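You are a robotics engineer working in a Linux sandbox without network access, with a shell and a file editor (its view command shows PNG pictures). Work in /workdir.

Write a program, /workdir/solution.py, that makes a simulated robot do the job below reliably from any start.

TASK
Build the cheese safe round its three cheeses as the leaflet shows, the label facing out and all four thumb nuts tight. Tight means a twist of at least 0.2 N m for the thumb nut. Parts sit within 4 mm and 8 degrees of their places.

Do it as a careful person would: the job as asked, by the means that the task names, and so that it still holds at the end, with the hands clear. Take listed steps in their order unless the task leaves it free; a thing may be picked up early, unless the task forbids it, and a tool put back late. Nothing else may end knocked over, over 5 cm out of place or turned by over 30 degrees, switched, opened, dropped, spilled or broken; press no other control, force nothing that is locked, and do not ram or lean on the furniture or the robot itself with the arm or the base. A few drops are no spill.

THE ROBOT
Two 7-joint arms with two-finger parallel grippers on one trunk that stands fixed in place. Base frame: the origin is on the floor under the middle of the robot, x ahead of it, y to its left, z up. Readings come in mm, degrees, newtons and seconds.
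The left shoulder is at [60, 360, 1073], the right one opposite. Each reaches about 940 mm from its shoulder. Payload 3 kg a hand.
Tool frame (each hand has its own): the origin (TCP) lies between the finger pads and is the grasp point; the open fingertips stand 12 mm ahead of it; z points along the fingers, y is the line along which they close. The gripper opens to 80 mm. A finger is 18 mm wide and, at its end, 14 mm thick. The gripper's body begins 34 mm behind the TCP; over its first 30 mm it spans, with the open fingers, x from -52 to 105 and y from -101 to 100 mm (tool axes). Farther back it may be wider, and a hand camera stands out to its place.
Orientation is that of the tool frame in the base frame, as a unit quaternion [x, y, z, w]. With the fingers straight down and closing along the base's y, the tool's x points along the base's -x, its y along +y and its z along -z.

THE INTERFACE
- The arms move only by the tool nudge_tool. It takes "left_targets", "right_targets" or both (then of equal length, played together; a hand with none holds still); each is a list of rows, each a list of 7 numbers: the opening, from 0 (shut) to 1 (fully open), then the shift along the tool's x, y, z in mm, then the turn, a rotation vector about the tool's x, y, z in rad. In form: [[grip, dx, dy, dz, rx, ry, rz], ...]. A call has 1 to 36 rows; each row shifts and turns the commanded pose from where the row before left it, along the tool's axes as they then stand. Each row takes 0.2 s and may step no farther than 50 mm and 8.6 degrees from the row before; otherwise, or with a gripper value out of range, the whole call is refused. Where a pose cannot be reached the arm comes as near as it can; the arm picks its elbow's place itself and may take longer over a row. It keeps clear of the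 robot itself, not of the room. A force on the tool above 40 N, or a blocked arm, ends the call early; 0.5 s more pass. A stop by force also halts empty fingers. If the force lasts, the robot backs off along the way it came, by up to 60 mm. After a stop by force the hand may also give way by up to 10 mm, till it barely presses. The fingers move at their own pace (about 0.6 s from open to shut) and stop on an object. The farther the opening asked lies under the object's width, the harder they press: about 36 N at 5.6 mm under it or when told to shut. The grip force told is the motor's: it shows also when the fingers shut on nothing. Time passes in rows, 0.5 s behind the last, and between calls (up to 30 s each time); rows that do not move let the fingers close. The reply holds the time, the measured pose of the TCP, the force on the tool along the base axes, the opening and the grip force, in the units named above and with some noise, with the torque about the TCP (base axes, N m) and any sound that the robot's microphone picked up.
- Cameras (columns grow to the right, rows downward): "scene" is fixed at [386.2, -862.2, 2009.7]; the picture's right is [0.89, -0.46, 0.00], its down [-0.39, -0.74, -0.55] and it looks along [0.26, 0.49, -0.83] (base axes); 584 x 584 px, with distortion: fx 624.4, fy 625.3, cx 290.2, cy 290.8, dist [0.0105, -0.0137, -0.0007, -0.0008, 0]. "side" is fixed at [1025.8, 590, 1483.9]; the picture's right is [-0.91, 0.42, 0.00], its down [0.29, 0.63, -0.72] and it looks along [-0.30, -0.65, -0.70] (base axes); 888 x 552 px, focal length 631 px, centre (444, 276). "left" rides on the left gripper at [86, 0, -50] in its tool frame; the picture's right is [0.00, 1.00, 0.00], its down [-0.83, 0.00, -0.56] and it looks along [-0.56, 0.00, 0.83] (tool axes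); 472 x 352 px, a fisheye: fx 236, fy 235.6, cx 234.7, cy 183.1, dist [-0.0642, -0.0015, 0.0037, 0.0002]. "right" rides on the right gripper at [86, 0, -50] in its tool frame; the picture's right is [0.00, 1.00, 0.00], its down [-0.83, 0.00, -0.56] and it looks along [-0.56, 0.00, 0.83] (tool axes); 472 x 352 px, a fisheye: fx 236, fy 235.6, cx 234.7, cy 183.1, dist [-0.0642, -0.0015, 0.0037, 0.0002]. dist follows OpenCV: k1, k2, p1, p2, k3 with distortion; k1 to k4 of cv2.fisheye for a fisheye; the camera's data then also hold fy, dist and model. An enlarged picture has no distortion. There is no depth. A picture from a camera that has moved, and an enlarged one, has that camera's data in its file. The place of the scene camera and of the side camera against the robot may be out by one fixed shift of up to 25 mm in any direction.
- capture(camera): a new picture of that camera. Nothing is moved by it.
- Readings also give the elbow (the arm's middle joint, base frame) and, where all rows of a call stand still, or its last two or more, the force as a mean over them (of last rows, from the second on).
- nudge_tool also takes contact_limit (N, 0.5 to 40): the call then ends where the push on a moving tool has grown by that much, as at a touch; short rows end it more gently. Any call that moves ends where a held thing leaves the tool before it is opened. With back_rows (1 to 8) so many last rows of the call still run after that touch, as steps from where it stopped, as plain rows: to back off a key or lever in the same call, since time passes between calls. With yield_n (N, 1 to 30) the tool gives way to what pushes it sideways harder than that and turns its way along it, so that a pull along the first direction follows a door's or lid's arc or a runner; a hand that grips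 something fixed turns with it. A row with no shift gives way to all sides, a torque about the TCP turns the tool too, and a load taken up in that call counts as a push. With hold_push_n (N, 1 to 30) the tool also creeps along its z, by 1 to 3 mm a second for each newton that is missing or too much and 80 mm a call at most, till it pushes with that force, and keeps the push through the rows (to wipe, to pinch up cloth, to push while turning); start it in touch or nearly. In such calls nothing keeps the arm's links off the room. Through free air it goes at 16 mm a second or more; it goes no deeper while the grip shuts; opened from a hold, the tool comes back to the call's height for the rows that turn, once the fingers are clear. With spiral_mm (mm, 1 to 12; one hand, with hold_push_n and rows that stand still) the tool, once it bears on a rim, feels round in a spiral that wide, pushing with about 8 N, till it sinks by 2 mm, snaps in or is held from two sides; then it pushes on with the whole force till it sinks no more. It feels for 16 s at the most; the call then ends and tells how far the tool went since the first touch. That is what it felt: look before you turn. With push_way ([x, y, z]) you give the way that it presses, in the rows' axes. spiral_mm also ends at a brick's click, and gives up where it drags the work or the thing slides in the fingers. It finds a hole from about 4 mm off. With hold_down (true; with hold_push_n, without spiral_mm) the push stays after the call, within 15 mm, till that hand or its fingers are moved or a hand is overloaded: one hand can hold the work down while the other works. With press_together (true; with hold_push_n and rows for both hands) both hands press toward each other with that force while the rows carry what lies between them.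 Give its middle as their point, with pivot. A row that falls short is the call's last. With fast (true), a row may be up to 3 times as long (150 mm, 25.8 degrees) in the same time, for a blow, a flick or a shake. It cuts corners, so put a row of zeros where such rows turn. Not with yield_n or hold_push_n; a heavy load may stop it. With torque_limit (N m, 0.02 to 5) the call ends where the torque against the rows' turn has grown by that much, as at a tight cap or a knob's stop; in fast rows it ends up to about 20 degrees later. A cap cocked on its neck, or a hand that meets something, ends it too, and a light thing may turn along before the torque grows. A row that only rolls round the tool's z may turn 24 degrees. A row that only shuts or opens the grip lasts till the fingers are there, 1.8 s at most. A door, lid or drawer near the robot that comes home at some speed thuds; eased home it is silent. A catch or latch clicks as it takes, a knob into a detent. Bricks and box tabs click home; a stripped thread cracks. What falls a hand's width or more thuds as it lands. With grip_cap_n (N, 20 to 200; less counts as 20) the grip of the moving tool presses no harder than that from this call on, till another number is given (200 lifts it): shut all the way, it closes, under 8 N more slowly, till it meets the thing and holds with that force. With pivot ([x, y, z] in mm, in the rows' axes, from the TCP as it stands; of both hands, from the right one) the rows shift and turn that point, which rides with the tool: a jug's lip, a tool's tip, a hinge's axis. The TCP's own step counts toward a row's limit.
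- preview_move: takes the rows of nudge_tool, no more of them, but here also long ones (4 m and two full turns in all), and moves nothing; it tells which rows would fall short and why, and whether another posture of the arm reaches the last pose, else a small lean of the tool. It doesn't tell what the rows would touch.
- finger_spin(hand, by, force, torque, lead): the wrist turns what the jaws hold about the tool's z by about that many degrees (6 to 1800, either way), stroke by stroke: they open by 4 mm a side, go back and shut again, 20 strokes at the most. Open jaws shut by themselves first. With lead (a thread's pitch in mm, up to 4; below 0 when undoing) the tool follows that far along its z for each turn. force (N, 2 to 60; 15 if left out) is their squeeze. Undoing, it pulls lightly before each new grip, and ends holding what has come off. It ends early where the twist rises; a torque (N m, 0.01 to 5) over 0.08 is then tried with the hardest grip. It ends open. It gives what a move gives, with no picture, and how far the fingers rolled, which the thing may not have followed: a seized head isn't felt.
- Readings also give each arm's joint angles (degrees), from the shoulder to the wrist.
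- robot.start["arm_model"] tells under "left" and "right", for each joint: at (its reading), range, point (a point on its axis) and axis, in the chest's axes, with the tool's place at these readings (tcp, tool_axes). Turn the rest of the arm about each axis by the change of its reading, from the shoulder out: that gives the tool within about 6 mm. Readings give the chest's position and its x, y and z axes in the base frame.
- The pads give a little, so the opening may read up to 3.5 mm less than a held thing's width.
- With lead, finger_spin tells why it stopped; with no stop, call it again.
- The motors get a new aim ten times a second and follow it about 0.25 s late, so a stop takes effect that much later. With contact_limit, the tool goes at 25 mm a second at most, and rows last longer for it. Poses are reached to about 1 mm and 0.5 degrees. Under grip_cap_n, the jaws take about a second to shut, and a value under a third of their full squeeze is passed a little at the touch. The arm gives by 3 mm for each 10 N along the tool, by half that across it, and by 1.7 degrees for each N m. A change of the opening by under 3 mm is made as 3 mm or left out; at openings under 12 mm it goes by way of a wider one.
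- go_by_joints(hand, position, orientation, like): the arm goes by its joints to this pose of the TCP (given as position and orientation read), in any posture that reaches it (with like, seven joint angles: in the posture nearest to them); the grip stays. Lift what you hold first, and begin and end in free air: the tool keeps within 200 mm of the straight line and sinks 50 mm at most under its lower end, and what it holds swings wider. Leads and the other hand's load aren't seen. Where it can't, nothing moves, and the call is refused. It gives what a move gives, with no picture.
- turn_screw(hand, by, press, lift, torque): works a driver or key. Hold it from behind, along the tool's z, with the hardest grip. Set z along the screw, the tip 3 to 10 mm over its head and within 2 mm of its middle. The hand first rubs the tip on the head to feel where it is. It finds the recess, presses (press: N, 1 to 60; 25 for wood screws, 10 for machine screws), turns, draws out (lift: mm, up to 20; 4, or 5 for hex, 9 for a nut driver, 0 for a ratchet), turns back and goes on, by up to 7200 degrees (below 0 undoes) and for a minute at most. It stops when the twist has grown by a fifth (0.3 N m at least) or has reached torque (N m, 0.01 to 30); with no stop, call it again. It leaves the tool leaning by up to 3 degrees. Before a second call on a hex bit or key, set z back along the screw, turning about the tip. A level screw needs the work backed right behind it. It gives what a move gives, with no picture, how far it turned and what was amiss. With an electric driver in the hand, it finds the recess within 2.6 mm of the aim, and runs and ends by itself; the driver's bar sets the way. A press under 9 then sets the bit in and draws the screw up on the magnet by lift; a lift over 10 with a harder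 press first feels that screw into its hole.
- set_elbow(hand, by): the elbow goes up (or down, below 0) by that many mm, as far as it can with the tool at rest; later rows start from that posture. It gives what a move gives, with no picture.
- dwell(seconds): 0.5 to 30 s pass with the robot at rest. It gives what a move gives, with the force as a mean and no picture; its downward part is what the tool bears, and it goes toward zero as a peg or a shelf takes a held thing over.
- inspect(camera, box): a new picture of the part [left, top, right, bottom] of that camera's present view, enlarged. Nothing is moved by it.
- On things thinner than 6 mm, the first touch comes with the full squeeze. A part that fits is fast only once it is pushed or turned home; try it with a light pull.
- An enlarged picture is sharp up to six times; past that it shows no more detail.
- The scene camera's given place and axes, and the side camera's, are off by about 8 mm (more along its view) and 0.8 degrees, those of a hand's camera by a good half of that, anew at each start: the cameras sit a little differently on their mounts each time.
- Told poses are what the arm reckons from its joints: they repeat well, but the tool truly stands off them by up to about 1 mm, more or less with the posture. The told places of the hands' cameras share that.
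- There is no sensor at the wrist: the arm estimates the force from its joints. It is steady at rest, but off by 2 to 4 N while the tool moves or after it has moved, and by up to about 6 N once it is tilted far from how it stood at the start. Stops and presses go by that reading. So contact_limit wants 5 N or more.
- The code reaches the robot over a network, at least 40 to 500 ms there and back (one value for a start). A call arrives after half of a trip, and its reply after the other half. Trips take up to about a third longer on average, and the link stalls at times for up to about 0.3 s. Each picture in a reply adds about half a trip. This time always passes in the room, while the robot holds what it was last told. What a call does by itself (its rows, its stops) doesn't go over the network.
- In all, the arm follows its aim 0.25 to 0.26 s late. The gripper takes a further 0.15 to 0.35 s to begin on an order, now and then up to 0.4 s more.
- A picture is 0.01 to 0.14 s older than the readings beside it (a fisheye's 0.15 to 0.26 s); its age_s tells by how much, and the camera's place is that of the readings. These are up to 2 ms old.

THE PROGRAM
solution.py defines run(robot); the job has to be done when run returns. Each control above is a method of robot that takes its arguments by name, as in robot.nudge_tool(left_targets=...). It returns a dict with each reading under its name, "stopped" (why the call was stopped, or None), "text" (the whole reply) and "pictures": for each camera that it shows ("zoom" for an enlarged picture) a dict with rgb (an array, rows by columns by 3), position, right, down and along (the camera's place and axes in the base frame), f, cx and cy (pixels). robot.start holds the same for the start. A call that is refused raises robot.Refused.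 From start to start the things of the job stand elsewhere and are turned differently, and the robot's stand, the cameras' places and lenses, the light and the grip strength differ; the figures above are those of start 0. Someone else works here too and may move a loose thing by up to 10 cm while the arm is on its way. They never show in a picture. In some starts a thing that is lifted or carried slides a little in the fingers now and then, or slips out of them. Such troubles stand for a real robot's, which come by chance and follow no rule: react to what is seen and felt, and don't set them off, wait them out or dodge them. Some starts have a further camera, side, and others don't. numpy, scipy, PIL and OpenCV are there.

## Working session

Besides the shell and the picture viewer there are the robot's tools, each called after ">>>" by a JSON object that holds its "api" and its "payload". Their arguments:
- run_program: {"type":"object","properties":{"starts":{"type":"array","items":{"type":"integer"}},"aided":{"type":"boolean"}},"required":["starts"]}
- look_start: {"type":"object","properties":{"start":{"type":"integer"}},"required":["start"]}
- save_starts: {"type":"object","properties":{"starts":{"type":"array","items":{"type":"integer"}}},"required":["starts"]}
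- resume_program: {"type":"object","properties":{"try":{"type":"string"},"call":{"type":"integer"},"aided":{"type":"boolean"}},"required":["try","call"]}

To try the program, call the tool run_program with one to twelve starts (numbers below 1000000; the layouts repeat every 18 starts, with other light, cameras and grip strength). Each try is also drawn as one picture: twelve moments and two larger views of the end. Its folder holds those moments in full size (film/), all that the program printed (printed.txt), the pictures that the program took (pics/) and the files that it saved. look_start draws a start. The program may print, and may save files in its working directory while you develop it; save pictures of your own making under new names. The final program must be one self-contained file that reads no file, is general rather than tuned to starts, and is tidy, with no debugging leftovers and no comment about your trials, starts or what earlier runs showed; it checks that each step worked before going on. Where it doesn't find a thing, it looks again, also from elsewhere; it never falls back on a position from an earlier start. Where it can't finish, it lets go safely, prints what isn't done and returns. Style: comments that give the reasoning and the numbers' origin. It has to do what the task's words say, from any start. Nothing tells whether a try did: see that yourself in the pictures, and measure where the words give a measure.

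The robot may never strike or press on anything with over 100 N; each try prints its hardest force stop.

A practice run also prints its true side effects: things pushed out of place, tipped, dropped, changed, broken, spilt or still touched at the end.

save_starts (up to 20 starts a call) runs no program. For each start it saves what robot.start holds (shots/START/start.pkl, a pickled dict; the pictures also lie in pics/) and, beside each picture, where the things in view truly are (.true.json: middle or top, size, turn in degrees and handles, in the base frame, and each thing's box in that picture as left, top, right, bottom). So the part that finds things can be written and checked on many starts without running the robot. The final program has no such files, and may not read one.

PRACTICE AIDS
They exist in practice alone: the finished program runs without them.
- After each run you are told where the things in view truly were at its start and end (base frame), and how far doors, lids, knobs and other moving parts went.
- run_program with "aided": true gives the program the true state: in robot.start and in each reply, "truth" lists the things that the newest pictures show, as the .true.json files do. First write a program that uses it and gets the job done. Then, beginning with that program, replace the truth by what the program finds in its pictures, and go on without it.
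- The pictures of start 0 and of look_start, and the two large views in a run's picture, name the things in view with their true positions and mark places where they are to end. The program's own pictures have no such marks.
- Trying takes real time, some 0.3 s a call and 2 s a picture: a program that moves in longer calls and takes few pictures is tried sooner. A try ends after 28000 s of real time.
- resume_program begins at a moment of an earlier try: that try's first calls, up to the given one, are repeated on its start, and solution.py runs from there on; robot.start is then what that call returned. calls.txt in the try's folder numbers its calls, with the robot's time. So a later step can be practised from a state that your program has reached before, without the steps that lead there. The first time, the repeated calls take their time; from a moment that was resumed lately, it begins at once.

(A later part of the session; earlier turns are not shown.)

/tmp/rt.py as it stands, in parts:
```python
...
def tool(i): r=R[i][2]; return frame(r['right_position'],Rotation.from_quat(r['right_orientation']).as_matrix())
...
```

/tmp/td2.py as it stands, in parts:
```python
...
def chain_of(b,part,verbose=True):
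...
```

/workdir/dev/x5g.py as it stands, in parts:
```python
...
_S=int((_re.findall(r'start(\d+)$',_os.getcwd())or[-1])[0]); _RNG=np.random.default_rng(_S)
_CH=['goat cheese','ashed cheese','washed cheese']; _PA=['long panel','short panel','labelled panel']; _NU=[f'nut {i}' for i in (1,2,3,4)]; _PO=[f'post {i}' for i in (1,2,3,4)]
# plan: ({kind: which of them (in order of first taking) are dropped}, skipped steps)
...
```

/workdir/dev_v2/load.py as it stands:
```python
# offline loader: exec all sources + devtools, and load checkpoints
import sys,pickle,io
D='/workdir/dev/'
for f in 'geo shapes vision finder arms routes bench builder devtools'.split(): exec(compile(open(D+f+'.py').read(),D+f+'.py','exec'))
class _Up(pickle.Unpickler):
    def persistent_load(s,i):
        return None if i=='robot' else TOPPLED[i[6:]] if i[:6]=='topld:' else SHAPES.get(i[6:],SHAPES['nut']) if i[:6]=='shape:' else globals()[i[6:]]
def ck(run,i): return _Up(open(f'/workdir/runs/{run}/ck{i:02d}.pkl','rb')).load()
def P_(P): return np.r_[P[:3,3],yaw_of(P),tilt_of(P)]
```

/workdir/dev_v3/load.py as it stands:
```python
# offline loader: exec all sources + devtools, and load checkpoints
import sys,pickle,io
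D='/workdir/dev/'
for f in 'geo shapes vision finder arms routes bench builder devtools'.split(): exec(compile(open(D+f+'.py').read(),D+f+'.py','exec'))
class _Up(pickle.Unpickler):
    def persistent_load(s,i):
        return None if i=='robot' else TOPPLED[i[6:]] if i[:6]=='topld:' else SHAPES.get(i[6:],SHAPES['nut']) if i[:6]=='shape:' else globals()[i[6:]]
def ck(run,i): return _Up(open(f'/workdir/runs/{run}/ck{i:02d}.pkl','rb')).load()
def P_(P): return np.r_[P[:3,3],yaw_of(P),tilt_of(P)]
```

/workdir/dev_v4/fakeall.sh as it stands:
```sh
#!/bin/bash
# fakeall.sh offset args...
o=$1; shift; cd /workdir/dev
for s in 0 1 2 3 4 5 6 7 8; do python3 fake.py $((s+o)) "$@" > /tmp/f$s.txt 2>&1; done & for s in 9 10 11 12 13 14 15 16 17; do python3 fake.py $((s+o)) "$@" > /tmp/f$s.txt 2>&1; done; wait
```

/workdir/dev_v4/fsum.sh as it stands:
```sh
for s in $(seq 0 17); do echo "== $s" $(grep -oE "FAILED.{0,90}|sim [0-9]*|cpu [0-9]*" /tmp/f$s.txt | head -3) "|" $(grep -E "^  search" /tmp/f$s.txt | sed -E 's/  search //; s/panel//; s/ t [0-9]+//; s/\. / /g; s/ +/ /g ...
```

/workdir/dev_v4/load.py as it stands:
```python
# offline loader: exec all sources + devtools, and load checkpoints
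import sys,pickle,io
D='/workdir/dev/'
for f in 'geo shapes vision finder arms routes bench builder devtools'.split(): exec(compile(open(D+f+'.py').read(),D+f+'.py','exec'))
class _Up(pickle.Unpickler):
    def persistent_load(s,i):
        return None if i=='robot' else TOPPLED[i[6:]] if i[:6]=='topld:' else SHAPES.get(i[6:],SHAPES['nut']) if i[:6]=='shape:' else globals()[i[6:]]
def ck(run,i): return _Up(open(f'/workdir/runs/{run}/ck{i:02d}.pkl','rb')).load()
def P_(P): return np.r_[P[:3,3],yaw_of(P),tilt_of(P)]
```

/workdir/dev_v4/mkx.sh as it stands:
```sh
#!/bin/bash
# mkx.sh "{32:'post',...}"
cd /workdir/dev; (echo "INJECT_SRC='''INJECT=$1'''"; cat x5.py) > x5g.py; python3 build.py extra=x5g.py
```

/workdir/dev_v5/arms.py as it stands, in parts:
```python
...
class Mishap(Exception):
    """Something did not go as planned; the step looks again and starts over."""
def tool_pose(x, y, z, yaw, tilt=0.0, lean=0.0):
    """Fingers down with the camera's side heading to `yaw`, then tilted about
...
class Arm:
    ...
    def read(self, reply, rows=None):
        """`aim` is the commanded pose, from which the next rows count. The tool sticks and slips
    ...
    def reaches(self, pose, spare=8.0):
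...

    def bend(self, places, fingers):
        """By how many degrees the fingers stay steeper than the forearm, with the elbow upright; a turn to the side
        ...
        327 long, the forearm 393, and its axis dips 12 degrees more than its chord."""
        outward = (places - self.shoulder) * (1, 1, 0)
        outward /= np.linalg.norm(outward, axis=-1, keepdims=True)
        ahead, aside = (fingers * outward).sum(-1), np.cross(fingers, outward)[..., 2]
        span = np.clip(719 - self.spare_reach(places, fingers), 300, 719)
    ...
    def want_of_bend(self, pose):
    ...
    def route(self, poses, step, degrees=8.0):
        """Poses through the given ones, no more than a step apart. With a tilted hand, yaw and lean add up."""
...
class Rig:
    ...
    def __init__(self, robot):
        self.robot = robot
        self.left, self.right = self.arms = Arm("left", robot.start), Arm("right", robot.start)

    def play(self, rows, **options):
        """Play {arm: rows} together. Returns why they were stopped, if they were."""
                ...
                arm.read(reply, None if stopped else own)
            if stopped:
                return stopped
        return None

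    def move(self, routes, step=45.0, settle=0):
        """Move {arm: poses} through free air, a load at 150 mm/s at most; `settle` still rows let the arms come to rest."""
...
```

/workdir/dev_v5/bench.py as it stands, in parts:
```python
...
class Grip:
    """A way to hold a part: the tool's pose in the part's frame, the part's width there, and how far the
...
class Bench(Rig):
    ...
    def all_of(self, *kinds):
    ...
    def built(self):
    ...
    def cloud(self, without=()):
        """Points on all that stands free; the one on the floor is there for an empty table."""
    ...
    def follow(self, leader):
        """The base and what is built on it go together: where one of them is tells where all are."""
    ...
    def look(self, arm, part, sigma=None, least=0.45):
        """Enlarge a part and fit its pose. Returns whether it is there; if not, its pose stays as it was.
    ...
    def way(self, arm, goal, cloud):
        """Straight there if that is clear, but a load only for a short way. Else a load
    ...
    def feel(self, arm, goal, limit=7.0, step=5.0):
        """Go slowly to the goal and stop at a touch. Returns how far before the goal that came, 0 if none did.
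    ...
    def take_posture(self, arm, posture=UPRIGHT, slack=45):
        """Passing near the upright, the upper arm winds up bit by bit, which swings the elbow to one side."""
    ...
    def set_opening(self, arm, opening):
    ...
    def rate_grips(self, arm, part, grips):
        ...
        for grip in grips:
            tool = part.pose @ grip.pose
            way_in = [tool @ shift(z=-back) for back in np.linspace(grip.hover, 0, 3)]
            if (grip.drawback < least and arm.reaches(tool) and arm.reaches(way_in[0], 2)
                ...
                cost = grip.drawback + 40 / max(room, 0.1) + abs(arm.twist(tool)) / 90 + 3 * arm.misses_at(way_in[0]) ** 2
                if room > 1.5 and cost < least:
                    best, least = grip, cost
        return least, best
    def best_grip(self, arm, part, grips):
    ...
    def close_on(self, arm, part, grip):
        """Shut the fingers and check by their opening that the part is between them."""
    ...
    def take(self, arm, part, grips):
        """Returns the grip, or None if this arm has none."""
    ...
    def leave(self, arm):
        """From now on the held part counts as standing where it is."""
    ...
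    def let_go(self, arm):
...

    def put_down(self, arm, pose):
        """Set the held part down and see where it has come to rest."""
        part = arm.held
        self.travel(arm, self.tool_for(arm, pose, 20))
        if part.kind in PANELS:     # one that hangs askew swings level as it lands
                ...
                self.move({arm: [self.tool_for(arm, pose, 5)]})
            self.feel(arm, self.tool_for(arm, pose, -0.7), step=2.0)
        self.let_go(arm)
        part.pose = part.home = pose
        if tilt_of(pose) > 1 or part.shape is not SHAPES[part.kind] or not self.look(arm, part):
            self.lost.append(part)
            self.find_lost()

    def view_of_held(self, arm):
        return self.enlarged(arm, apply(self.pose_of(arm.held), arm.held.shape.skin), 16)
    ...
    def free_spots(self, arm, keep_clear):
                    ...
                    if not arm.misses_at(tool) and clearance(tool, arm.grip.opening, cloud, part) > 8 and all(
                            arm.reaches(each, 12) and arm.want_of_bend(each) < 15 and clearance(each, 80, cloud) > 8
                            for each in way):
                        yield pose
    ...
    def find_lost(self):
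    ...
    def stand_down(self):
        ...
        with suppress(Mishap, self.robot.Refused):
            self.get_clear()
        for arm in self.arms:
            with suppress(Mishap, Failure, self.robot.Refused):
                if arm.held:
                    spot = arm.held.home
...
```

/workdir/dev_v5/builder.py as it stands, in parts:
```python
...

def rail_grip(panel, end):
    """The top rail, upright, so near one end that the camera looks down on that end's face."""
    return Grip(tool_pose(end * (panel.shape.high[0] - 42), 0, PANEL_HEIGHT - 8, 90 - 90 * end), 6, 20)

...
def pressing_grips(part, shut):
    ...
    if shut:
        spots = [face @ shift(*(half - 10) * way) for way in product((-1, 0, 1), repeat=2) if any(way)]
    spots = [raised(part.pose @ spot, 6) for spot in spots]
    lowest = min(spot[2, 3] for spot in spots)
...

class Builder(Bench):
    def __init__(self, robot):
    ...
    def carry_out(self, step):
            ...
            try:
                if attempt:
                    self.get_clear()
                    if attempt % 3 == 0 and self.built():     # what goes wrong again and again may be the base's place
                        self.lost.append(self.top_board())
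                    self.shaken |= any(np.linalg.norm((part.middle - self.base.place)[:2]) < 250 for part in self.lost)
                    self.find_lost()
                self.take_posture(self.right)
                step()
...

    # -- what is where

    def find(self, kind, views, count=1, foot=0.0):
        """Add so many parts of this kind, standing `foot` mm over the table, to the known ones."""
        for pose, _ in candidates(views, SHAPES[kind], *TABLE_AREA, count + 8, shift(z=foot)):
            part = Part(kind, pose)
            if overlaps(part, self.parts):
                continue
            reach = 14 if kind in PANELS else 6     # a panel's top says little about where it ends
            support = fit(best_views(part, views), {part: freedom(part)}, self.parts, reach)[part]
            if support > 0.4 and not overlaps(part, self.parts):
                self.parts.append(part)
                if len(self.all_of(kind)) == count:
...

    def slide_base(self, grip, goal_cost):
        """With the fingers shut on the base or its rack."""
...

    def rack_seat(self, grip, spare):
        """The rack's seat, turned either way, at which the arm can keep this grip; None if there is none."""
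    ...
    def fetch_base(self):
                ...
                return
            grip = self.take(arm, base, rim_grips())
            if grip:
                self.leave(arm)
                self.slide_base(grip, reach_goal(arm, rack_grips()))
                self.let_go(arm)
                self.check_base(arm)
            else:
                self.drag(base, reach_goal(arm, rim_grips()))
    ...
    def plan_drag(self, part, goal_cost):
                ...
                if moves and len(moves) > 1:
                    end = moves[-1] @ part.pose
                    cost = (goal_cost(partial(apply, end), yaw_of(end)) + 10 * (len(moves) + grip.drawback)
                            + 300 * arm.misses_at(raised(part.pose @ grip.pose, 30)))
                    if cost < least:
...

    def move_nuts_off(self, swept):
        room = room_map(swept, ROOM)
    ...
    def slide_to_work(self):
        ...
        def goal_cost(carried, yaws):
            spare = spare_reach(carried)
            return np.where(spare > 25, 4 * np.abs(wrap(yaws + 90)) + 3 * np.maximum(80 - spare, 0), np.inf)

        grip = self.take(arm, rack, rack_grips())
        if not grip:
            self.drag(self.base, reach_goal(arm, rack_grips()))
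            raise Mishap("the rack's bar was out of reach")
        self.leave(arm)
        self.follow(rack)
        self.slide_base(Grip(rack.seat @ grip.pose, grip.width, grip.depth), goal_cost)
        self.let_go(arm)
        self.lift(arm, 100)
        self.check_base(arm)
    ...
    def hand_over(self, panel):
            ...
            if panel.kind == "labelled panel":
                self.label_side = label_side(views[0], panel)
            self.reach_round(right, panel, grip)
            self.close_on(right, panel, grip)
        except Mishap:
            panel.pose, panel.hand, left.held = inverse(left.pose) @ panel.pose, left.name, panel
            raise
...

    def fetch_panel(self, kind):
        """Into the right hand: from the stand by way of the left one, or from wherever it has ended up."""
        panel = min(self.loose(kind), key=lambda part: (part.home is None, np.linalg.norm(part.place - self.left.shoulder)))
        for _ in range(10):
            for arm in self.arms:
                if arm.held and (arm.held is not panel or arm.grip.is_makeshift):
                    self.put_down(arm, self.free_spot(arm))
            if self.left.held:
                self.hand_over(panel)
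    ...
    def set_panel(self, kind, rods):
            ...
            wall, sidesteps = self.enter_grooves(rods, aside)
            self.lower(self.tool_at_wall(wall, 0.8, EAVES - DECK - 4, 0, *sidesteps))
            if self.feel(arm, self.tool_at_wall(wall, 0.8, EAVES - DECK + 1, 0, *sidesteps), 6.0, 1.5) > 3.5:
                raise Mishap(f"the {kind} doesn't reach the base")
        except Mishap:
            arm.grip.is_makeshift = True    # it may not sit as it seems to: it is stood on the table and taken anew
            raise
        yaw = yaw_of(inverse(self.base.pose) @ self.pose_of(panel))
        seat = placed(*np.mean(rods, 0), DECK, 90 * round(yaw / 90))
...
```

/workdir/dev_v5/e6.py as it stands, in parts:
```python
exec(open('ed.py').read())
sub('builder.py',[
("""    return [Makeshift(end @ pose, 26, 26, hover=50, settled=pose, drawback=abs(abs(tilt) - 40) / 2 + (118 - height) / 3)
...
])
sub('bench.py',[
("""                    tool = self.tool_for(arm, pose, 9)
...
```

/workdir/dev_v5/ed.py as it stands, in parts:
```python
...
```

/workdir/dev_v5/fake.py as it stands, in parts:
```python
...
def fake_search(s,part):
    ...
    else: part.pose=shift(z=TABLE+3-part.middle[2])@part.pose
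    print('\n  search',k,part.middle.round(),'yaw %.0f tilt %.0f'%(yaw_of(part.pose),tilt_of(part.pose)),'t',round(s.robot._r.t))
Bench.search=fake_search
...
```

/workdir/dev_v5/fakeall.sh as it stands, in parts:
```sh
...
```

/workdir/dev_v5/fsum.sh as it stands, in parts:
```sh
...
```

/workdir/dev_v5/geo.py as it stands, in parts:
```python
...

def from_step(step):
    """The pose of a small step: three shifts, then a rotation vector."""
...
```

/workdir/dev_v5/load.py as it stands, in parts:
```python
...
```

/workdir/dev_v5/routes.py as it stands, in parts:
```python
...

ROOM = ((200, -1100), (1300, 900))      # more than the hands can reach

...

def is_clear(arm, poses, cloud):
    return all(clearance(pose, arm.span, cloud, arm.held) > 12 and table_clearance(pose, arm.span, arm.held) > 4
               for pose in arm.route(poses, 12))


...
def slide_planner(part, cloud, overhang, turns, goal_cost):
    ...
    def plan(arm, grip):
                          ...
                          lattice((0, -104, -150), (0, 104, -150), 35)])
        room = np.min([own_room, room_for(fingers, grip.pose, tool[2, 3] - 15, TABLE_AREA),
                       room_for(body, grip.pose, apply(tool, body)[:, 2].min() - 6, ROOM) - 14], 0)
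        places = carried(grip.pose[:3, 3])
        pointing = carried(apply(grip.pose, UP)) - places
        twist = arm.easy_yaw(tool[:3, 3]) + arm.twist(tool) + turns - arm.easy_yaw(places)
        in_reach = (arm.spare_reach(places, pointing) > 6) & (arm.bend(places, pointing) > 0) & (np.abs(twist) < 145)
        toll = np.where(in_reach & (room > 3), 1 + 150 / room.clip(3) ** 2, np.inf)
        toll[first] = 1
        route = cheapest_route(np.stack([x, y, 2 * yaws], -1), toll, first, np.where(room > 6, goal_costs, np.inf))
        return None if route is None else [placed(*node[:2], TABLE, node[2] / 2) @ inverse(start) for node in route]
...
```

```bash
cd /workdir; cat > /tmp/fx3.py <<'E'
exec(open('/workdir/dev/ed.py').read())
sub('geo.py',[('''def from_step(step):''','''def unit(vectors):
    return vectors / np.linalg.norm(vectors, axis=-1, keepdims=True)


def from_step(step):''')])
sub('arms.py',[
('''        outward = (places - self.shoulder) * (1, 1, 0)
        outward /= np.linalg.norm(outward, axis=-1, keepdims=True)
''','''        outward = unit((places - self.shoulder) * (1, 1, 0))
'''),
('''    def bend(self, places, fingers):''','''    def forearm(self, places, fingers):
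        """Points within 50 mm of which the wrist and the forearm lie, as low as
        a stretched arm has them. The wrist's motor stands out sideways by 130 mm."""
        flange = places - 207 * fingers
        side = unit(np.cross(fingers, self.shoulder - flange))
        wrist = flange + 88 * np.cross(side, fingers)
        back = unit(self.shoulder - wrist)
        return np.array([wrist + along * back + aside * side for along in (0, 70) for aside in (-80, 0, 80)])

    def bend(self, places, fingers):'''),
('''Arm("left", robot.start), Arm("right", robot.start)
''','''Arm("left", robot.start), Arm("right", robot.start)
        self.has_knocked = False
'''),
('''            if stopped:
                return stopped
        return None''','''            if stopped:
                self.has_knocked |= "passed its limit" in stopped or "blocked" in stopped
                return stopped
        return None'''),
])
sub('routes.py',[
('ROOM = ((200, -1100), (1300, 900))      # more than the hands can reach','ROOM = ((0, -1100), (1200, 900))    # more than the arms can reach'),
('''def is_clear(arm, poses, cloud):
    return all(clearance(pose, arm.span, cloud, arm.held) > 12 and table_clearance(pose, arm.span, arm.held) > 4
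               for pose in arm.route(poses, 12))
''','''def forearm_room(arm, places, fingers, cloud):
    """How far the forearm stays, seen from above, from whatever is high enough to meet it."""
    points = arm.forearm(places, fingers)
    tall = cloud[cloud[:, 2] > points[..., 2].min() - 50]
    return room_map(tall, ROOM)(points).min(0) - 55 if len(tall) else np.full(places.shape[:-1], np.inf)


def is_clear(arm, poses, cloud):
    return all(clearance(pose, arm.span, cloud, arm.held) > 12 and table_clearance(pose, arm.span, arm.held) > 4
               and forearm_room(arm, pose[:3, 3], pose[:3, 2], cloud) > 0 for pose in arm.route(poses, 12))
'''),
('''        room = np.min([own_room, room_for(fingers, grip.pose, tool[2, 3] - 15, TABLE_AREA),
                       room_for(body, grip.pose, apply(tool, body)[:, 2].min() - 6, ROOM) - 14], 0)
        places = carried(grip.pose[:3, 3])
        pointing = carried(apply(grip.pose, UP)) - places
''','''        places = carried(grip.pose[:3, 3])
        pointing = carried(apply(grip.pose, UP)) - places
        room = np.min([own_room, room_for(fingers, grip.pose, tool[2, 3] - 15, TABLE_AREA),
                       room_for(body, grip.pose, apply(tool, body)[:, 2].min() - 6, ROOM) - 14], 0)
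        if tool[2, 2] > -0.99:      # upright fingers keep the forearm over the rods
            room = np.minimum(room, forearm_room(arm, places, pointing, cloud))
'''),
])
sub('bench.py',[
('''                if room > 1.5 and cost < least:
''','''                if room > 1.5 and cost < least and forearm_room(arm, tool[:3, 3], tool[:3, 2], cloud) > 0:
'''),
('''                            arm.reaches(each, 12) and arm.want_of_bend(each) < 15 and clearance(each, 80, cloud) > 8
                            for each in way):''','''                            arm.reaches(each, 12) and arm.want_of_bend(each) < 15 and clearance(each, 80, cloud) > 8
                            for each in way) and forearm_room(arm, tool[:3, 3], tool[:3, 2], cloud) > 0:'''),
('''    def put_down(self, arm, pose):
        """Set the held part down and see where it has come to rest."""
        part = arm.held
''','''    def touch_down(self, arm, pose):
        part = arm.held
'''),
('''            self.feel(arm, self.tool_for(arm, pose, -0.7), step=2.0)
        self.let_go(arm)
''','''            self.feel(arm, self.tool_for(arm, pose, -0.7), step=2.0)

    def put_down(self, arm, pose):
        """Set the held part down and see where it has come to rest."""
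        part = arm.held
        self.touch_down(arm, pose)
        self.let_go(arm)
'''),
])
sub('builder.py',[
('''def rail_grip(panel, end):
    """The top rail, upright, so near one end that the camera looks down on that end's face."""
    return Grip(tool_pose(end * (panel.shape.high[0] - 42), 0, PANEL_HEIGHT - 8, 90 - 90 * end), 6, 20)''',
'''def rail_grip(panel, end, inward=42):
    """The top rail, upright, so near one end that the camera looks down on that end's face."""
    return Grip(tool_pose(end * (panel.shape.high[0] - inward), 0, PANEL_HEIGHT - 8, 90 - 90 * end), 6, 20)'''),
('''        spots = [face @ shift(*(half - 10) * way) for way in product((-1, 0, 1), repeat=2) if any(way)]
''','''        spots = [face @ shift(*(half - 10) * way) for way in lattice((-1, -1), (1, 1), 0.5) if np.abs(way).max() == 1]
'''),
('''                if attempt:
                    self.get_clear()
                    if attempt % 3 == 0 and self.built():     # what goes wrong again and again may be the base's place
                        self.lost.append(self.top_board())
                    self.shaken |= any(np.linalg.norm((part.middle - self.base.place)[:2]) < 250 for part in self.lost)
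                    self.find_lost()
''','''                if attempt:
                    self.take_stock(doubt_base=attempt % 3 == 0)    # what goes wrong again and again may be its place
'''),
('''    # -- what is where

''','''    # -- what is where

    def take_stock(self, doubt_base=False):
        """Get the hands off the work, and find what may have moved."""
        self.get_clear()
        if (doubt_base or self.has_knocked) and self.built():
            self.lost.insert(0, self.top_board())
        self.has_knocked = False
        self.shaken |= any(np.linalg.norm((part.middle - self.base.place)[:2]) < 250 for part in self.lost)
        self.find_lost()

'''),
('''        self.get_clear()
        self.find_lost()

    def way_to_take''','''        self.take_stock()

    def way_to_take'''),
('''            self.lower(self.tool_at_wall(wall, 0.8, EAVES - DECK - 4, 0, *sidesteps))
            if self.feel(arm, self.tool_at_wall(wall, 0.8, EAVES - DECK + 1, 0, *sidesteps), 6.0, 1.5) > 3.5:
                raise Mishap(f"the {kind} doesn't reach the base")
        except Mishap:
            arm.grip.is_makeshift = True    # it may not sit as it seems to: it is stood on the table and taken anew
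            raise
''','''            self.lower(self.tool_at_wall(wall, 0.8, EAVES - DECK - 9, 0, *sidesteps))
        except Mishap:
            arm.grip.is_makeshift = True    # it may not sit as it seems to
            raise
        self.feel(arm, self.tool_at_wall(wall, 0.8, EAVES - DECK + 1, 0, *sidesteps), 6.0, 1.5)
'''),
('''                self.label_side = label_side(views[0], panel)
            self.reach_round''','''                self.label_side = label_side(views[0], panel)
            hand = apply(left.pose, hand_skin(6))       # a short panel leaves little room between the hands
            grips = [rail_grip(panel, end, inward) for inward in (42, 34, 26)]
            grip = max(grips, key=lambda grip: min(clearance(panel.pose @ grip.pose, grip.opening, hand), 5))
            self.reach_round'''),
('''    def fetch_panel(self, kind):''','''    def regrip(self, panel):
        """Stand the panel on the table and slide the right hand to its proper grip.
        On its 6 mm foot it would topple, so the fingers stay close round it."""
        arm, grip = self.right, rail_grip(panel, np.sign(panel.pose[0, 0]))
        spot = self.free_spot(arm)
        self.touch_down(arm, spot)
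        self.leave(arm)
        panel.pose = panel.home = spot
        self.set_opening(arm, 13.0)
        along = apply(inverse(spot), arm.aim[:3, 3])[0] - grip.pose[0, 3]
        for pose in spot @ shift(along) @ grip.pose, spot @ grip.pose:
            self.feel(arm, pose)
        if not self.look(arm, panel):
            self.lost.append(panel)
            raise Mishap(f"the {panel.kind} doesn't stand as it should")
        self.feel(arm, spot @ shift(apply(inverse(spot), panel.place)[0]) @ grip.pose)
        self.close_on(arm, panel, grip)
        self.lift(arm, 32)

    def fetch_panel(self, kind):'''),
('''        for _ in range(10):
            for arm in self.arms:
                if arm.held and (arm.held is not panel''','''        for _ in range(10):
            if self.right.held is panel and self.right.grip.is_makeshift:
                self.regrip(panel)
            for arm in self.arms:
                if arm.held and (arm.held is not panel'''),
('''            grip = self.take(arm, base, rim_grips())
            if grip:
                self.leave(arm)
                self.slide_base(grip, reach_goal(arm, rack_grips()))
                self.let_go(arm)
                self.check_base(arm)
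''','''            if self.slide_base(base, rim_grips(), reach_goal(arm, rack_grips())):
                self.check_base(arm)
'''),
('''            return np.where(spare > 25, 4 * np.abs(wrap(yaws + 90)) + 3 * np.maximum(80 - spare, 0), np.inf)

        grip = self.take(arm, rack, rack_grips())
        if not grip:
            self.drag(self.base, reach_goal(arm, rack_grips()))
            raise Mishap("the rack's bar was out of reach")
        self.leave(arm)
        self.follow(rack)
        self.slide_base(Grip(rack.seat @ grip.pose, grip.width, grip.depth), goal_cost)
        self.let_go(arm)
''','''            return 4 * np.abs(wrap(yaws + 90)) + 3 * (80 - spare).clip(0) + 40 * (25 - spare).clip(0)

        if not self.slide_base(rack, rack_grips(), goal_cost):
            self.drag(self.base, reach_goal(arm, rack_grips()))
            raise Mishap("the rack's bar was out of reach")
'''),
])
cut('builder.py','    def slide_base(self, grip, goal_cost):','    def rack_seat(','''    def slide_base(self, handle, grips, goal_cost):
        """By its own rim or by its rack, with a grip that brings it far. Returns whether the arm had one."""
        arm, base = self.right, self.base

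        def plan(grip):
            planner = slide_planner(base, self.cloud([base, *self.built()]), 0, np.arange(-45, 46, 5), goal_cost)
            return planner(arm, Grip(inverse(base.pose) @ handle.pose @ grip.pose, grip.width, grip.depth))

        for grip in grips:
            moves = self.best_grip(arm, handle, [grip]) and plan(grip)
            grip.drawback = cost_after(moves, base, goal_cost) / 20 if moves else np.inf
        grip = self.take(arm, handle, grips)
        if not grip:
            return False
        self.leave(arm)
        self.follow(handle)
        moves, hold = plan(grip) or [np.eye(4)], inverse(arm.aim) @ base.pose
        try:
            self.move({arm: [move @ arm.aim for move in moves[::-2][::-1]]}, step=30, settle=1)
        finally:
            base.pose = arm.pose @ hold
            base.pose = placed(*base.place[:2], TABLE, yaw_of(base.pose))
            self.follow(base)
        self.let_go(arm)
        return True

''')
cut('builder.py','    def move_nuts_off(self, swept):','        tool = part.pose @ grip.pose\n        self.take_posture(arm)','''    def clear_way(self, part, goal_cost):
        """Plan a drag, and move the nuts out of its way. Returns the plan."""
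        body = lattice(part.shape.low, part.shape.high, 12)
        for _ in range(7):
            plan = self.plan_drag(part, goal_cost)
            swept = np.vstack([apply(move @ part.pose, body) for move in plan[2]])
            room = room_map(swept, ROOM)
            choice = self.way_to_take([nut for nut in self.loose("nut") if room(nut.place) < 30], nut_grips())
            if not choice:
                return plan
            arm = choice[0]
            self.take_posture(arm)
            if self.take(*choice):
                self.lift(arm, 15)
                self.put_down(arm, self.free_spot(arm, swept))
        raise Mishap("a nut lies in the way")

    def drag(self, part, goal_cost):
        """The pads grip wood better than the table does, so a flat part follows fingertips that press on it."""
        arm, grip, moves = self.clear_way(part, goal_cost)
''')
sub('builder.py',[('''                    end = moves[-1] @ part.pose
                    cost = (goal_cost(partial(apply, end), yaw_of(end)) + 10 * (len(moves) + grip.drawback)
''','''                    cost = (cost_after(moves, part, goal_cost) + 10 * (len(moves) + grip.drawback)
'''),
('''class Builder(Bench):''','''def cost_after(moves, part, goal_cost):
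    end = moves[-1] @ part.pose
    return goal_cost(partial(apply, end), yaw_of(end))


class Builder(Bench):''')])
E
python3 /tmp/fx3.py; grep -n "def lattice" -A6 dev/geo.py; sed -n '/def chain_of/,/^if/p' /tmp/td2.py; tail -12 /tmp/td2.py
```

```text
def chain_of(b,part,verbose=True):
    ex=[]; marks=[]; out=[]
    for n in range(6):
        def ok(grip):
            tool=part.pose@grip.pose
            return tool[2,1]>.7 and 80<yaw_of(tool)<135 and -60<tool[1,3]<190
        if b.best_grip(b.left,part,[g for g in corner_grips(part) if ok(g)]): out.append('TAKE'); break
        goal=edge_goal(part,b.surroundings(part)[1]); t=time.time()
        try: arm,grip,moves=b.plan_drag(part,goal)
        except Failure as e: out.append('FAIL'); break
        marks.append((part.pose@grip.pose)[:3,3]); p=moves[-1]@part.pose
        if goal.__name__=='off_props':
            q=Part(part.kind,p,shape=part.shape)
            if not len(b.surroundings(q)[1]) or 1:
                sg=np.sign(p[2,1]); p=placed(*q.middle[:2],TABLE,yaw_of(p))@part.shape.resting(turn('x',90*sg))
        part.pose=p; ex.append(p)
        swept=np.vstack([apply(m@inverse(moves[-1])@p,lattice(part.shape.low,part.shape.high,12)) for m in moves])
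        k=0
        for nut in b.loose('nut'):
            if room_map(swept,ROOM)(nut.place)<30: nut.pose=placed(700,450,TABLE,0); k+=1
        out.append('%s%s/%s n%d d%.0f nuts%d->%s %.0fs'%(arm.name[0],'S' if grip.opening<10 else 'O',goal.__name__[:3],len(moves),grip.drawback,k,part.middle[:2].round(),time.time()-t))
    return out,ex,marks
if sys.argv[0].endswith('td2.py'):
                sg=np.sign(p[2,1]); p=placed(*q.middle[:2],TABLE,yaw_of(p))@part.shape.resting(turn('x',90*sg))
        part.pose=p; ex.append(p)
        swept=np.vstack([apply(m@inverse(moves[-1])@p,lattice(part.shape.low,part.shape.high,12)) for m in moves])
        k=0
        for nut in b.loose('nut'):
            if room_map(swept,ROOM)(nut.place)<30: nut.pose=placed(700,450,TABLE,0); k+=1
        out.append('%s%s/%s n%d d%.0f nuts%d->%s %.0fs'%(arm.name[0],'S' if grip.opening<10 else 'O',goal.__name__[:3],len(moves),grip.drawback,k,part.middle[:2].round(),time.time()-t))
    return out,ex,marks
if sys.argv[0].endswith('td2.py'):
  for i in map(int,sys.argv[1:]):
    b,part=setup(i); p0=part.pose; out,ex,marks=chain_of(b,part); part.pose=p0
    print(i,part.middle.round(),' | '.join(out),flush=True); top(b,part,ex,marks=marks)
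```

```bash
cd /workdir; grep -n "def lattice" -A5 dev/*.py | head -8; cat > /tmp/mc.py <<'E'
exec(open('/tmp/te.py').read().split('ims=[]')[0]); import time
src=open('/tmp/td2.py').read(); exec(src[src.index('def chain_of'):src.index('if sys.argv')])
rng=np.random.default_rng(int(sys.argv[1]))
for s in sys.argv[2:]:
  for k in range(3):
    b=ck('020_start'+s,12); b.has_knocked=False
    for a in b.arms: a.aim=a.pose=a.rest; a.misses=[]
    part=b.all_of('long panel')[0]; part.shape=TOPPLED[part.kind]
    x,y,yaw=rng.normal(0,30),rng.uniform(98,135),rng.normal(0,12)
    foot=b.base.pose@placed(x,y+abs(np.sin(np.radians(yaw)))*87,0,yaw)
    part.pose=placed(*foot[:2,3],TABLE+3,yaw_of(foot))@turn('x',-90)
    p0=part.pose; m=part.middle; out,ex,marks=chain_of(b,part)
    print(s,'base',b.base.place[:2].round(),'mid',m[:2].round(),'yaw %.0f'%yaw,' | '.join(out),flush=True)
E
(timeout 560 python3 /tmp/mc.py 0 31 38 40 51 > /tmp/m0.txt 2>&1 & timeout 560 python3 /tmp/mc.py 1 49 52 43 44 > /tmp/m1.txt 2>&1; wait); cat /tmp/m0.txt /tmp/m1.txt | cut -c1-250
```

```text
dev/shapes.py:59:def lattice(low, high, spacing):
dev/shapes.py-60-    ticks = [np.linspace(a, b, int(np.ceil((b - a) / spacing)) + 1) for a, b in zip(low, high)]
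dev/shapes.py-61-    return np.stack(np.meshgrid(*ticks, indexing="ij"), -1).reshape(-1, len(ticks))
dev/shapes.py-62-
dev/shapes.py-63-
dev/shapes.py-64-def skin_of(boxes, rounds=(), spacing=7.0):
Traceback (most recent call last):
  File "/tmp/mc.py", line 12, in <module>
    p0=part.pose; m=part.middle; out,ex,marks=chain_of(b,part)
                                              ^^^^^^^^
NameError: name 'chain_of' is not defined. Did you mean: 'skin_of'?
Traceback (most recent call last):
  File "/tmp/mc.py", line 12, in <module>
    p0=part.pose; m=part.middle; out,ex,marks=chain_of(b,part)
                                              ^^^^^^^^
NameError: name 'chain_of' is not defined. Did you mean: 'skin_of'?
```

```bash
cd /workdir; sed -i "s/src.index('if sys.argv')\]/src.rindex('if sys.argv')]/" /tmp/mc.py; (timeout 560 python3 /tmp/mc.py 0 31 38 40 51 > /tmp/m0.txt 2>&1 & timeout 560 python3 /tmp/mc.py 1 49 52 43 44 > /tmp/m1.txt 2>&1; wait); cat /tmp/m0.txt /tmp/m1.txt | cut -c1-250
```

```text
31 base [ 671. -454.] mid [ 851. -454.] yaw 8 rO/to_ n65 d0 nuts4->[581.  26.] 8s | rO/to_ n5 d0 nuts0->[611.  46.] 33s | TAKE
31 base [ 671. -454.] mid [ 867. -457.] yaw 4 rO/to_ n58 d0 nuts4->[607.  13.] 8s | TAKE
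31 base [ 671. -454.] mid [ 868. -507.] yaw -8 rO/to_ n63 d0 nuts4->[608.  13.] 10s | TAKE
38 base [ 680. -418.] mid [ 873. -396.] yaw 0 rO/to_ n55 d0 nuts4->[613.  74.] 11s | TAKE
38 base [ 680. -418.] mid [ 865. -380.] yaw -15 rO/to_ n54 d0 nuts4->[615.  60.] 11s | TAKE
38 base [ 680. -418.] mid [ 878. -417.] yaw -4 rO/to_ n57 d0 nuts4->[618.  63.] 11s | TAKE
40 base [ 694. -448.] mid [ 870. -475.] yaw -2 rO/to_ n9 d0 nuts0->[ 880. -425.] 10s | rS/to_ n4 d40 nuts0->[ 880. -395.] 9s | rO/to_ n58 d0 nuts4->[610.  85.] 9s | lO/to_ n6 d0 nuts0->[610.  85.] 36s | TAKE
40 base [ 694. -448.] mid [ 881. -499.] yaw 4 rO/to_ n70 d0 nuts4->[611.  71.] 6s | TAKE
40 base [ 694. -448.] mid [ 877. -498.] yaw -9 rO/to_ n69 d0 nuts4->[607.  72.] 7s | TAKE
51 base [ 690. -434.] mid [ 881. -417.] yaw 3 rO/to_ n57 d0 nuts4->[611.  63.] 7s | TAKE
51 base [ 690. -434.] mid [ 869. -418.] yaw -2 rO/to_ n62 d0 nuts4->[609.  42.] 8s | TAKE
51 base [ 690. -434.] mid [ 874. -459.] yaw 4 rO/to_ n63 d0 nuts4->[614.  61.] 12s | TAKE
49 base [ 678. -456.] mid [ 879. -471.] yaw 4 rO/to_ n59 d0 nuts4->[609.  19.] 9s | TAKE
49 base [ 678. -456.] mid [ 859. -419.] yaw 5 rS/to_ n38 d40 nuts1->[729. -49.] 8s | lO/to_ n18 d0 nuts3->[609.  31.] 34s | TAKE
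49 base [ 678. -456.] mid [ 860. -443.] yaw 4 rO/to_ n58 d0 nuts3->[610.   7.] 9s | TAKE
52 base [ 678. -438.] mid [ 875. -440.] yaw 7 rO/to_ n62 d0 nuts4->[585.  60.] 8s | rO/to_ n5 d0 nuts0->[605.  70.] 37s | TAKE
52 base [ 678. -438.] mid [ 875. -422.] yaw -6 rO/to_ n58 d0 nuts4->[605.  48.] 11s | TAKE
52 base [ 678. -438.] mid [ 848. -460.] yaw -4 rS/to_ n46 d40 nuts2->[728. -10.] 9s | lO/to_ n17 d0 nuts2->[608.  70.] 39s | TAKE
43 base [ 673. -445.] mid [ 843. -426.] yaw 0 rS/to_ n42 d40 nuts1->[753. -16.] 8s | lO/to_ n25 d0 nuts3->[613.  34.] 21s | TAKE
43 base [ 673. -445.] mid [ 868. -430.] yaw 12 rO/to_ n95 d0 nuts4->[588.  60.] 6s | rO/to_ n5 d0 nuts0->[608.  40.] 26s | TAKE
43 base [ 673. -445.] mid [ 865. -371.] yaw -2 rO/to_ n53 d0 nuts4->[615.  39.] 9s | TAKE
44 base [ 673. -460.] mid [ 842. -444.] yaw 3 rS/to_ n40 d40 nuts1->[732. -54.] 10s | lO/to_ n17 d0 nuts3->[612.  26.] 31s | TAKE
44 base [ 673. -460.] mid [ 862. -528.] yaw -5 rO/off n3 d0 nuts0->[ 882. -518.] 9s | rO/to_ n65 d0 nuts4->[612.  32.] 7s | TAKE
44 base [ 673. -460.] mid [ 878. -513.] yaw 8 rS/to_ n50 d40 nuts2->[728. -23.] 5s | lO/to_ n15 d0 nuts2->[608.  17.] 25s | TAKE
```

```bash
cd /workdir; cat > /tmp/mc2.py <<'E'
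exec(open('/tmp/te.py').read().split('ims=[]')[0]); import time
src=open('/tmp/td2.py').read(); exec(src[src.index('def chain_of'):src.rindex('if sys.argv')])
rng=np.random.default_rng(int(sys.argv[1]))
for s in sys.argv[2:]:
  for k in range(3):
    b=ck('020_start'+s,12); b.has_knocked=False
    for a in b.arms: a.aim=a.pose=a.rest; a.misses=[]
    part=b.all_of('long panel')[0]; part.shape=TOPPLED[part.kind]
    for t in range(999):
        x,y,yaw=rng.normal(0,25),rng.uniform(110,150),rng.normal(0,20)
        if s=='43' and k==0 and t==0: x,y,yaw=26,125,27
        part.pose=b.base.pose@placed(x,y,0,yaw)@shift(y=61,z=3)@turn('x',80)
        if not overlaps(part,b.all_of('post')): break
    p0=part.pose; m=part.middle; out,ex,marks=chain_of(b,part)
    print(s,'base',b.base.place[:2].round(),'mid',m[:2].round(),'yaw %.0f'%yaw,' | '.join(out),flush=True)
E
(timeout 560 python3 /tmp/td2.py 24 28 34 58 63 > /tmp/m0.txt 2>&1 & timeout 560 python3 /tmp/mc2.py 1 43 49 52 44 > /tmp/m1.txt 2>&1; wait); cat /tmp/m0.txt /tmp/m1.txt | cut -c1-250
```

```text
24 [729. 216. 786.] lS/off n8 d136 nuts0->[659. 246.] 6s | lO/to_ n9 d0 nuts0->[589. 176.] 20s | TAKE
28 [ 839. -357.  755.] rS/off n5 d54 nuts0->[ 879. -337.] 8s | rO/to_ n50 d0 nuts4->[619.  83.] 6s | TAKE
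34 [ 795. -356.  798.] FAIL
58 [ 764. -478.  802.] rO/off n5 d0 nuts0->[ 804. -478.] 14s | rS/off n3 d40 nuts0->[ 824. -478.] 16s | rO/off n3 d0 nuts0->[ 844. -478.] 15s | rS/to_ n40 d40 nuts0->[ 754. -138.] 9s | rO/to_ n22 d0 nuts4->[614.  22.] 27s | TAKE
63 [ 705. -305.  796.] FAIL
43 base [ 673. -445.] mid [ 797. -474.] yaw 27 rO/off n3 d0 nuts0->[ 797. -454.] 16s | rS/off n3 d40 nuts0->[ 817. -454.] 17s | rS/off n3 d40 nuts0->[ 837. -464.] 13s | rO/off n3 d0 nuts0->[ 847. -444.] 14s | rS/to_ n36 d40 nuts0->[757. -94.] 11s | r
43 base [ 673. -445.] mid [ 797. -416.] yaw 9 rO/off n18 d0 nuts0->[ 807. -246.] 17s | rO/to_ n37 d0 nuts4->[607.  24.] 14s | TAKE
43 base [ 673. -445.] mid [ 800. -435.] yaw 7 rO/off n22 d0 nuts0->[ 780. -225.] 16s | rO/to_ n35 d0 nuts4->[610.  35.] 20s | TAKE
49 base [ 678. -456.] mid [ 819. -469.] yaw 11 rS/off n3 d44 nuts0->[ 839. -479.] 12s | rO/off n4 d0 nuts0->[ 849. -449.] 13s | rS/to_ n39 d40 nuts1->[729. -99.] 9s | rO/to_ n18 d0 nuts2->[609.  31.] 33s | TAKE
49 base [ 678. -456.] mid [ 821. -444.] yaw -10 rS/off n2 d49 nuts0->[ 831. -454.] 11s | rS/off n23 d40 nuts0->[ 861. -244.] 14s | rO/to_ n35 d0 nuts3->[611.  36.] 10s | TAKE
49 base [ 678. -456.] mid [ 793. -476.] yaw -6 rS/off n3 d44 nuts0->[ 813. -476.] 15s | rS/off n4 d40 nuts0->[ 833. -456.] 15s | rS/off n22 d40 nuts0->[ 863. -246.] 14s | rO/to_ n32 d0 nuts3->[633.   4.] 9s | lO/to_ n3 d0 nuts0->[613.  14.] 34s | TAK
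52 base [ 678. -438.] mid [ 808. -431.] yaw 20 rS/off n2 d40 nuts0->[ 818. -441.] 14s | rS/off n2 d40 nuts0->[ 828. -451.] 12s | rS/off n3 d40 nuts0->[ 848. -451.] 9s | rS/off n4 d40 nuts0->[ 878. -441.] 8s | rO/to_ n58 d0 nuts4->[628.  29.] 4s | lO/
52 base [ 678. -438.] mid [ 818. -370.] yaw -3 rS/off n17 d44 nuts0->[ 828. -210.] 8s | rO/to_ n33 d0 nuts4->[618.  60.] 8s | TAKE
52 base [ 678. -438.] mid [ 795. -427.] yaw 4 rO/off n23 d0 nuts0->[ 755. -207.] 12s | rO/to_ n31 d0 nuts4->[615.  63.] 15s | TAKE
44 base [ 673. -460.] mid [ 820. -511.] yaw 13 rS/off n6 d49 nuts0->[ 870. -491.] 8s | rO/to_ n61 d0 nuts4->[630.   9.] 4s | lO/to_ n3 d0 nuts0->[610.   9.] 20s | TAKE
44 base [ 673. -460.] mid [ 801. -447.] yaw 3 rS/off n8 d44 nuts0->[ 831. -397.] 10s | rO/to_ n44 d35 nuts4->[661.   3.] 10s | lO/to_ n6 d0 nuts0->[611.  23.] 22s | TAKE
```

```bash
cd /workdir; bash dev/mkx.sh "{s:'regrip' for s in range(18,36)}"; timeout 570 bash dev/fakeall.sh 18 clear; bash dev/fsum.sh 0 0 | cut -c1-150; grep -h "!!" /tmp/f*.txt | grep -v "None.*base\|right roof 25" | cut -c1-130 | head; sed 's/ M\[[^]]*\]//g; s/  */ /g' /tmp/fake_start18/log.txt | grep -m1 -A14 "INJECT regrip" | cut -c1-120
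```

```text
== 0 sim 740 cpu 23 |
== 1 sim 752 cpu 24 |
== 2 sim 735 cpu 23 |
== 3 sim 722 cpu 29 |
== 4 sim 701 cpu 22 |
== 5 sim 737 cpu 23 |
== 6 sim 744 cpu 24 |
== 7 sim 724 cpu 21 |
== 8 sim 738 cpu 26 |
== 9 sim 739 cpu 25 |
== 10 sim 715 cpu 23 |
== 11 sim 715 cpu 23 |
== 12 sim 787 cpu 33 |
== 13 sim 745 cpu 28 |
== 14 sim 718 cpu 23 |
== 15 sim 714 cpu 23 |
== 16 sim 726 cpu 21 |
== 17 sim 743 cpu 27 |
[224 386] INJECT regrip
[224 386] PRINT Starting the step again: askew (injected).
[225 388] play l2 [ 640. 470. 1020. 180. 0. 0.] w19.0 g0 F[0 0 0] r2 [ 783.49 -500.96 1035. 267. -0. 0. ] w6 g30 F[0 0 0
[227 394] play r26 [ 751.03 -272.5 875. 210. -0. 0. ] w6 g30 F[0 0 0] 
[228 397] play r14 [ 751.03 -272.5 849. 210. -0. -0. ] w6 g30 F[0 0 0] {'contact_limit': 7.0} 
[229 398] play r1 [ 751.03 -272.5 849. 210. -0. -0. ] w13.0 g0 F[0 0 0] 
[230 400] play r3 [ 751.03 -272.5 855. 210. -0. -0. ] w13.0 g0 F[0 0 0] {'contact_limit': 7.0} 
[231 401] play r2 [ 751.03 -272.5 855. 210. -0. -0. ] w13.0 g0 F[0 0 0] {'contact_limit': 7.0} 
[233 402] play r2 [ 751.03 -272.5 855. 210. -0. -0. ] w13.0 g0 F[0 0 0] {'contact_limit': 7.0} 
[234 403] play r1 [ 751.03 -272.5 855. 210. -0. -0. ] w6 g30 F[0 0 0] 
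[235 405] play r2 [ 751.03 -272.5 887. 210. -0. -0. ] w6 g30 F[0 0 0] 
[236 411] play r26 [ 783.49 -500.96 1035. 267. -0. -0. ] w6 g30 F[0 0 0] 
[241 414] play r5 [ 738.28 -503.77 1005.22 267. -3.29 -0. ] w6 g30 F[0 0 0] 
[242 417] play r7 [ 738.28 -503.77 997.22 267. -3.29 -0. ] w6 g30 F[0 0 0] {'contact_limit': 6.0} 
[244 418] play r2 [ 738.24 -504.45 996.6 267. -2.31 -0. ] w6 g30 F[0 0 0] {'contact_limit': 6.0} 
```

```bash
cd /workdir; for a in "8 9" "9 10" "10 11"; do dev/lg 020_start30 $a 150 | grep -B1 -A0 "PRINT\|make_out close\|=====" | grep -v "^--\|w79" | cut -c1-140; done; dev/lg 020_start30 9 10 150 | grep -A28 "make_out close" | grep -v "w79\|wide" | cut -c1-110 | head -40
```

```text
[115 217] ===== 8 post 1
[141 275] play r2 [721.2 -59. 884.7 180. 0.11 0.34] w0.0 g20.8 F[0. 1.1 0.7] 
[141 275] PRINT Starting the step again: stopped in row 2 (right hand): the held thing left the tool; the commanded pose is now the measured
[156 313] make_out close post sup 0.98 middle [724.11 -59.92 804.77] yaw -1 tilt 0 up [-0. 0. 1.]
[174 371] ===== 9 post 2
[198 420] play r11 [ 744.1 -252.6 1040.9 267.25 -0.33 0.15] w0.0 g20.3 F[-3.2 2.2 -0.3] thud
[198 420] PRINT Starting the step again: stopped in row 4 (right hand): the held thing left the tool; the commanded pose is now the measured
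[213 464] make_out close post sup 0.94 middle [ 835.73 -136.36 752.54] yaw 132 tilt 90 up [ 0. 1. -0.]
[239 536] play r14 [ 767.5 -229.5 934.4 337.74 0.22 0.04] w80.1 g0.0 F[-1.2 1.2 -0.7] 
[240 536] make_out close post sup 0.94 middle [ 720.39 -210.07 804.67] yaw 120 tilt 0 up [ 0. -0. 1.]
[265 591] ===== 10 post 3
[273 606] play l24 [657.2 194. 883.1 138.06 0.36 0.02] w0.0 g20.6 F[ 0. -0.3 -1.6] 
[273 606] PRINT Starting the step again: stopped in row 6 (left hand): the held thing left the tool; the commanded pose is now the measured 
[288 642] make_out close post sup 0.90 middle [632.75 218.55 804.93] yaw -24 tilt 0 up [ 0. -0. 1.]
[310 696] play r19 [ 753.2 -221.2 951.8 181.83 -0.11 0. ] w0.0 g20.6 F[-1.8 1.8 -0.4] 
[310 696] PRINT Starting the step again: stopped in row 14 (right hand): the held thing left the tool; the commanded pose is now the measure
[324 731] play r14 [ 709.3 -179.7 954.8 136.67 0.17 0.19] w80.1 g0.0 F[-0.7 0.6 1.8] 
[325 731] make_out close post sup 0.97 middle [ 746.1 -214.59 804.78] yaw 6 tilt 0 up [ 0. -0. 1.]
[213 464] make_out close post sup 0.94 middle [ 835.73 -136.36 752.54] yaw 132 tilt 90 up [ 0. 1. -0.]
[214 472] play r17 [ 785.7 -182.2 806.1 221.86 -14.84 0.14] w38.5 g0.2 F[-0.9 0.2 0.2] 
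[215 472] fit post sup 0.95 d [ 0.14 0.05 0.41 -0.02 0. -0. ] at [ 787.42 -179.24 752.6 131.71 90. ]
[216 474] play r1 [ 789.3 -177.6 788.1 221.97 -14.83 0.15] w38.5 g0.1 F[-1. 0. 0.8] 
[217 477] play r8 [ 796. -172.6 757. 221.58 -15.02 -0.07] w38.5 g0.1 F[-1.6 0.3 0.2] CL7 
[218 478] play r1 [ 796. -172.5 757.1 221.58 -15.02 -0.07] w26.0 g25.8 F[-1.7 0.1 0.7] 
[219 480] play r2 [ 795.7 -172.8 780.1 221.57 -14.92 -0.12] w26.0 g26.4 F[-1.3 1.6 -0.9] 
[222 496] play r25 [ 718.4 -206. 879.6 300.06 75. -0.14] w26.0 g26.0 F[-2.9 1.3 -0.5] 
[223 496] hold post sup 0.92 d(tool) [-0.37 -0.2 -0.54 0.01 0.15 -0. ] at [-114.16 -0.2 34.96 58. -57.98 -75.8
[224 499] play r1 [ 717.8 -206.1 863.9 300.06 75. -0.14] w26.0 g26.1 F[-1.6 -0.1 0.6] 
[225 501] play r4 [ 718.1 -206.5 859.2 299.66 74.85 0.22] w26.0 g26.0 F[-0.7 2. 0. ] CL7 
[226 502] play r1 [ 718.1 -206.5 859.2 299.66 74.85 0.22] w38.9 g0.0 F[-0.6 2. 0.4] 
[227 504] play r3 [ 693.7 -165.2 871.6 299.6 74.91 0.47] w38.9 g0.1 F[-1.7 0.3 0. ] 
[229 509] play r16 [ 766.6 -228.8 1009.6 337.99 -0.02 0.11] w80.1 g0.1 F[-1.2 0.7 -0.1] 
[231 513] play r14 [ 693.3 -252.6 1009.9 237.8 -0.16 -0.04] w80.1 g0.1 F[ 0.1 1.2 -1. ] 
[233 518] play r14 [ 682.1 -176.4 1009.8 137.8 0.15 -0.07] w80.1 g0.1 F[-2.4 -1.2 2.2] 
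[235 526] play r3 [ 683.4 -176.9 934.2 137.91 0.15 -0.07] w80.1 g0.0 F[ 1. 0.8 -1.1] 
[237 531] play r14 [ 693.5 -252.8 934.6 237.64 0.26 -0.01] w80.1 g0.0 F[-0.6 1.5 -0.6] 
[239 536] play r14 [ 767.5 -229.5 934.4 337.74 0.22 0.04] w80.1 g0.0 F[-1.2 1.2 -0.7] 
[240 536] make_out close post sup 0.94 middle [ 720.39 -210.07 804.67] yaw 120 tilt 0 up [ 0. -0. 1.]
[241 547] play r17 [ 720.2 -210.1 907.2 210.16 -0.09 -0.33] w38.7 g0.1 F[-1.9 1.9 1.5] 
[242 547] fit post sup 1.00 d [-0.05 -0.35 -0.04 -0.01 -0.03 -0.66] at [ 720.71 -209.94 739.63 119.65 0.03]
[243 549] play r1 [ 720.7 -209.5 887.6 209.8 0.22 -0.06] w38.7 g0.1 F[-1.9 1. 0.2] 
[244 551] play r7 [ 721. -209.8 861.3 209.8 0.36 0.02] w38.7 g0.1 F[-1.1 1.2 3.1] CL7 
[245 553] play r1 [ 721. -209.8 861.5 209.8 -0.16 0.28] w26.0 g26.4 F[-1.3 2.3 2.9] 
[246 554] play r2 [ 720.6 -210. 884.8 209.8 -0.02 0.36] w26.0 g26.5 F[-1.3 0.3 0.5] 
[247 557] play r9 [ 767.3 -224.4 1055.9 266.76 -0.32 -0.01] w26.0 g26.0 F[-2.8 -0.2 -0.6] 
[248 557] hold post sup 0.94 d(tool) [-0.19 -0.13 0.04 -0.19 -0.14 0.08] at [ 0.19 0.28 121.91 -0.13 0.17 90.0
[249 561] play r11 [ 747.2 -364.4 1041.3 267.25 -0.24 0.08] w26.0 g26.0 F[-1.3 2.3 0. ] 
[250 561] fit base sup 0.82 d [-0.49 0.1 -0.09 0.03 0.01 -0.03] at [ 672.28 -454.76 739.91 -92.91 0.03]
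[251 563] play r2 [ 747.2 -363.2 1030.8 267.41 -0.24 0.08] w26.0 g26.6 F[ 1.5 0. -0.7] 
[252 566] play r7 [ 747.8 -362.9 1022.1 267.41 0.32 0.33] w26.0 g26.0 F[-0.4 1.6 0.7] CL6 
[253 572] play r28 [ 747.6 -363.3 886.8 267. -0.01 0.32] w26.0 g26.1 F[-1.8 0. -0.8] CL7 
[254 574] STOP
[254 574] play r10 [ 747.7 -363.2 881.5 267. 0.07 0.41] w26.0 g25.6 F[-1.2 1.6 1.5] CL6 
[255 578] play r13 [ 746.3 -363.5 881.3 267. -0.16 -0. ] w26.0 g26.1 F[-0.6 1.1 -1.1] 
[256 580] play r6 [ 746.8 -363.7 875.6 267. -0.16 -0. ] w26.0 g25.9 F[-0.7 0.3 2. ] CL6 
[257 582] play r1 [ 746.7 -363.6 873.4 267. -0.16 -0. ] w38.9 g0.1 F[-0.6 2.1 0.1] 
[258 583] play r2 [ 747. -362.9 919.2 267. -0.16 -0. ] w38.9 g0.1 F[-1.7 2.6 0. ] 
[259 583] fit post sup 0.97 d [ 0.12 0.25 -0.61 0.15 -0.1 -0.29] at [ 746.89 -363.69 753.29 176.79 0.18]
```

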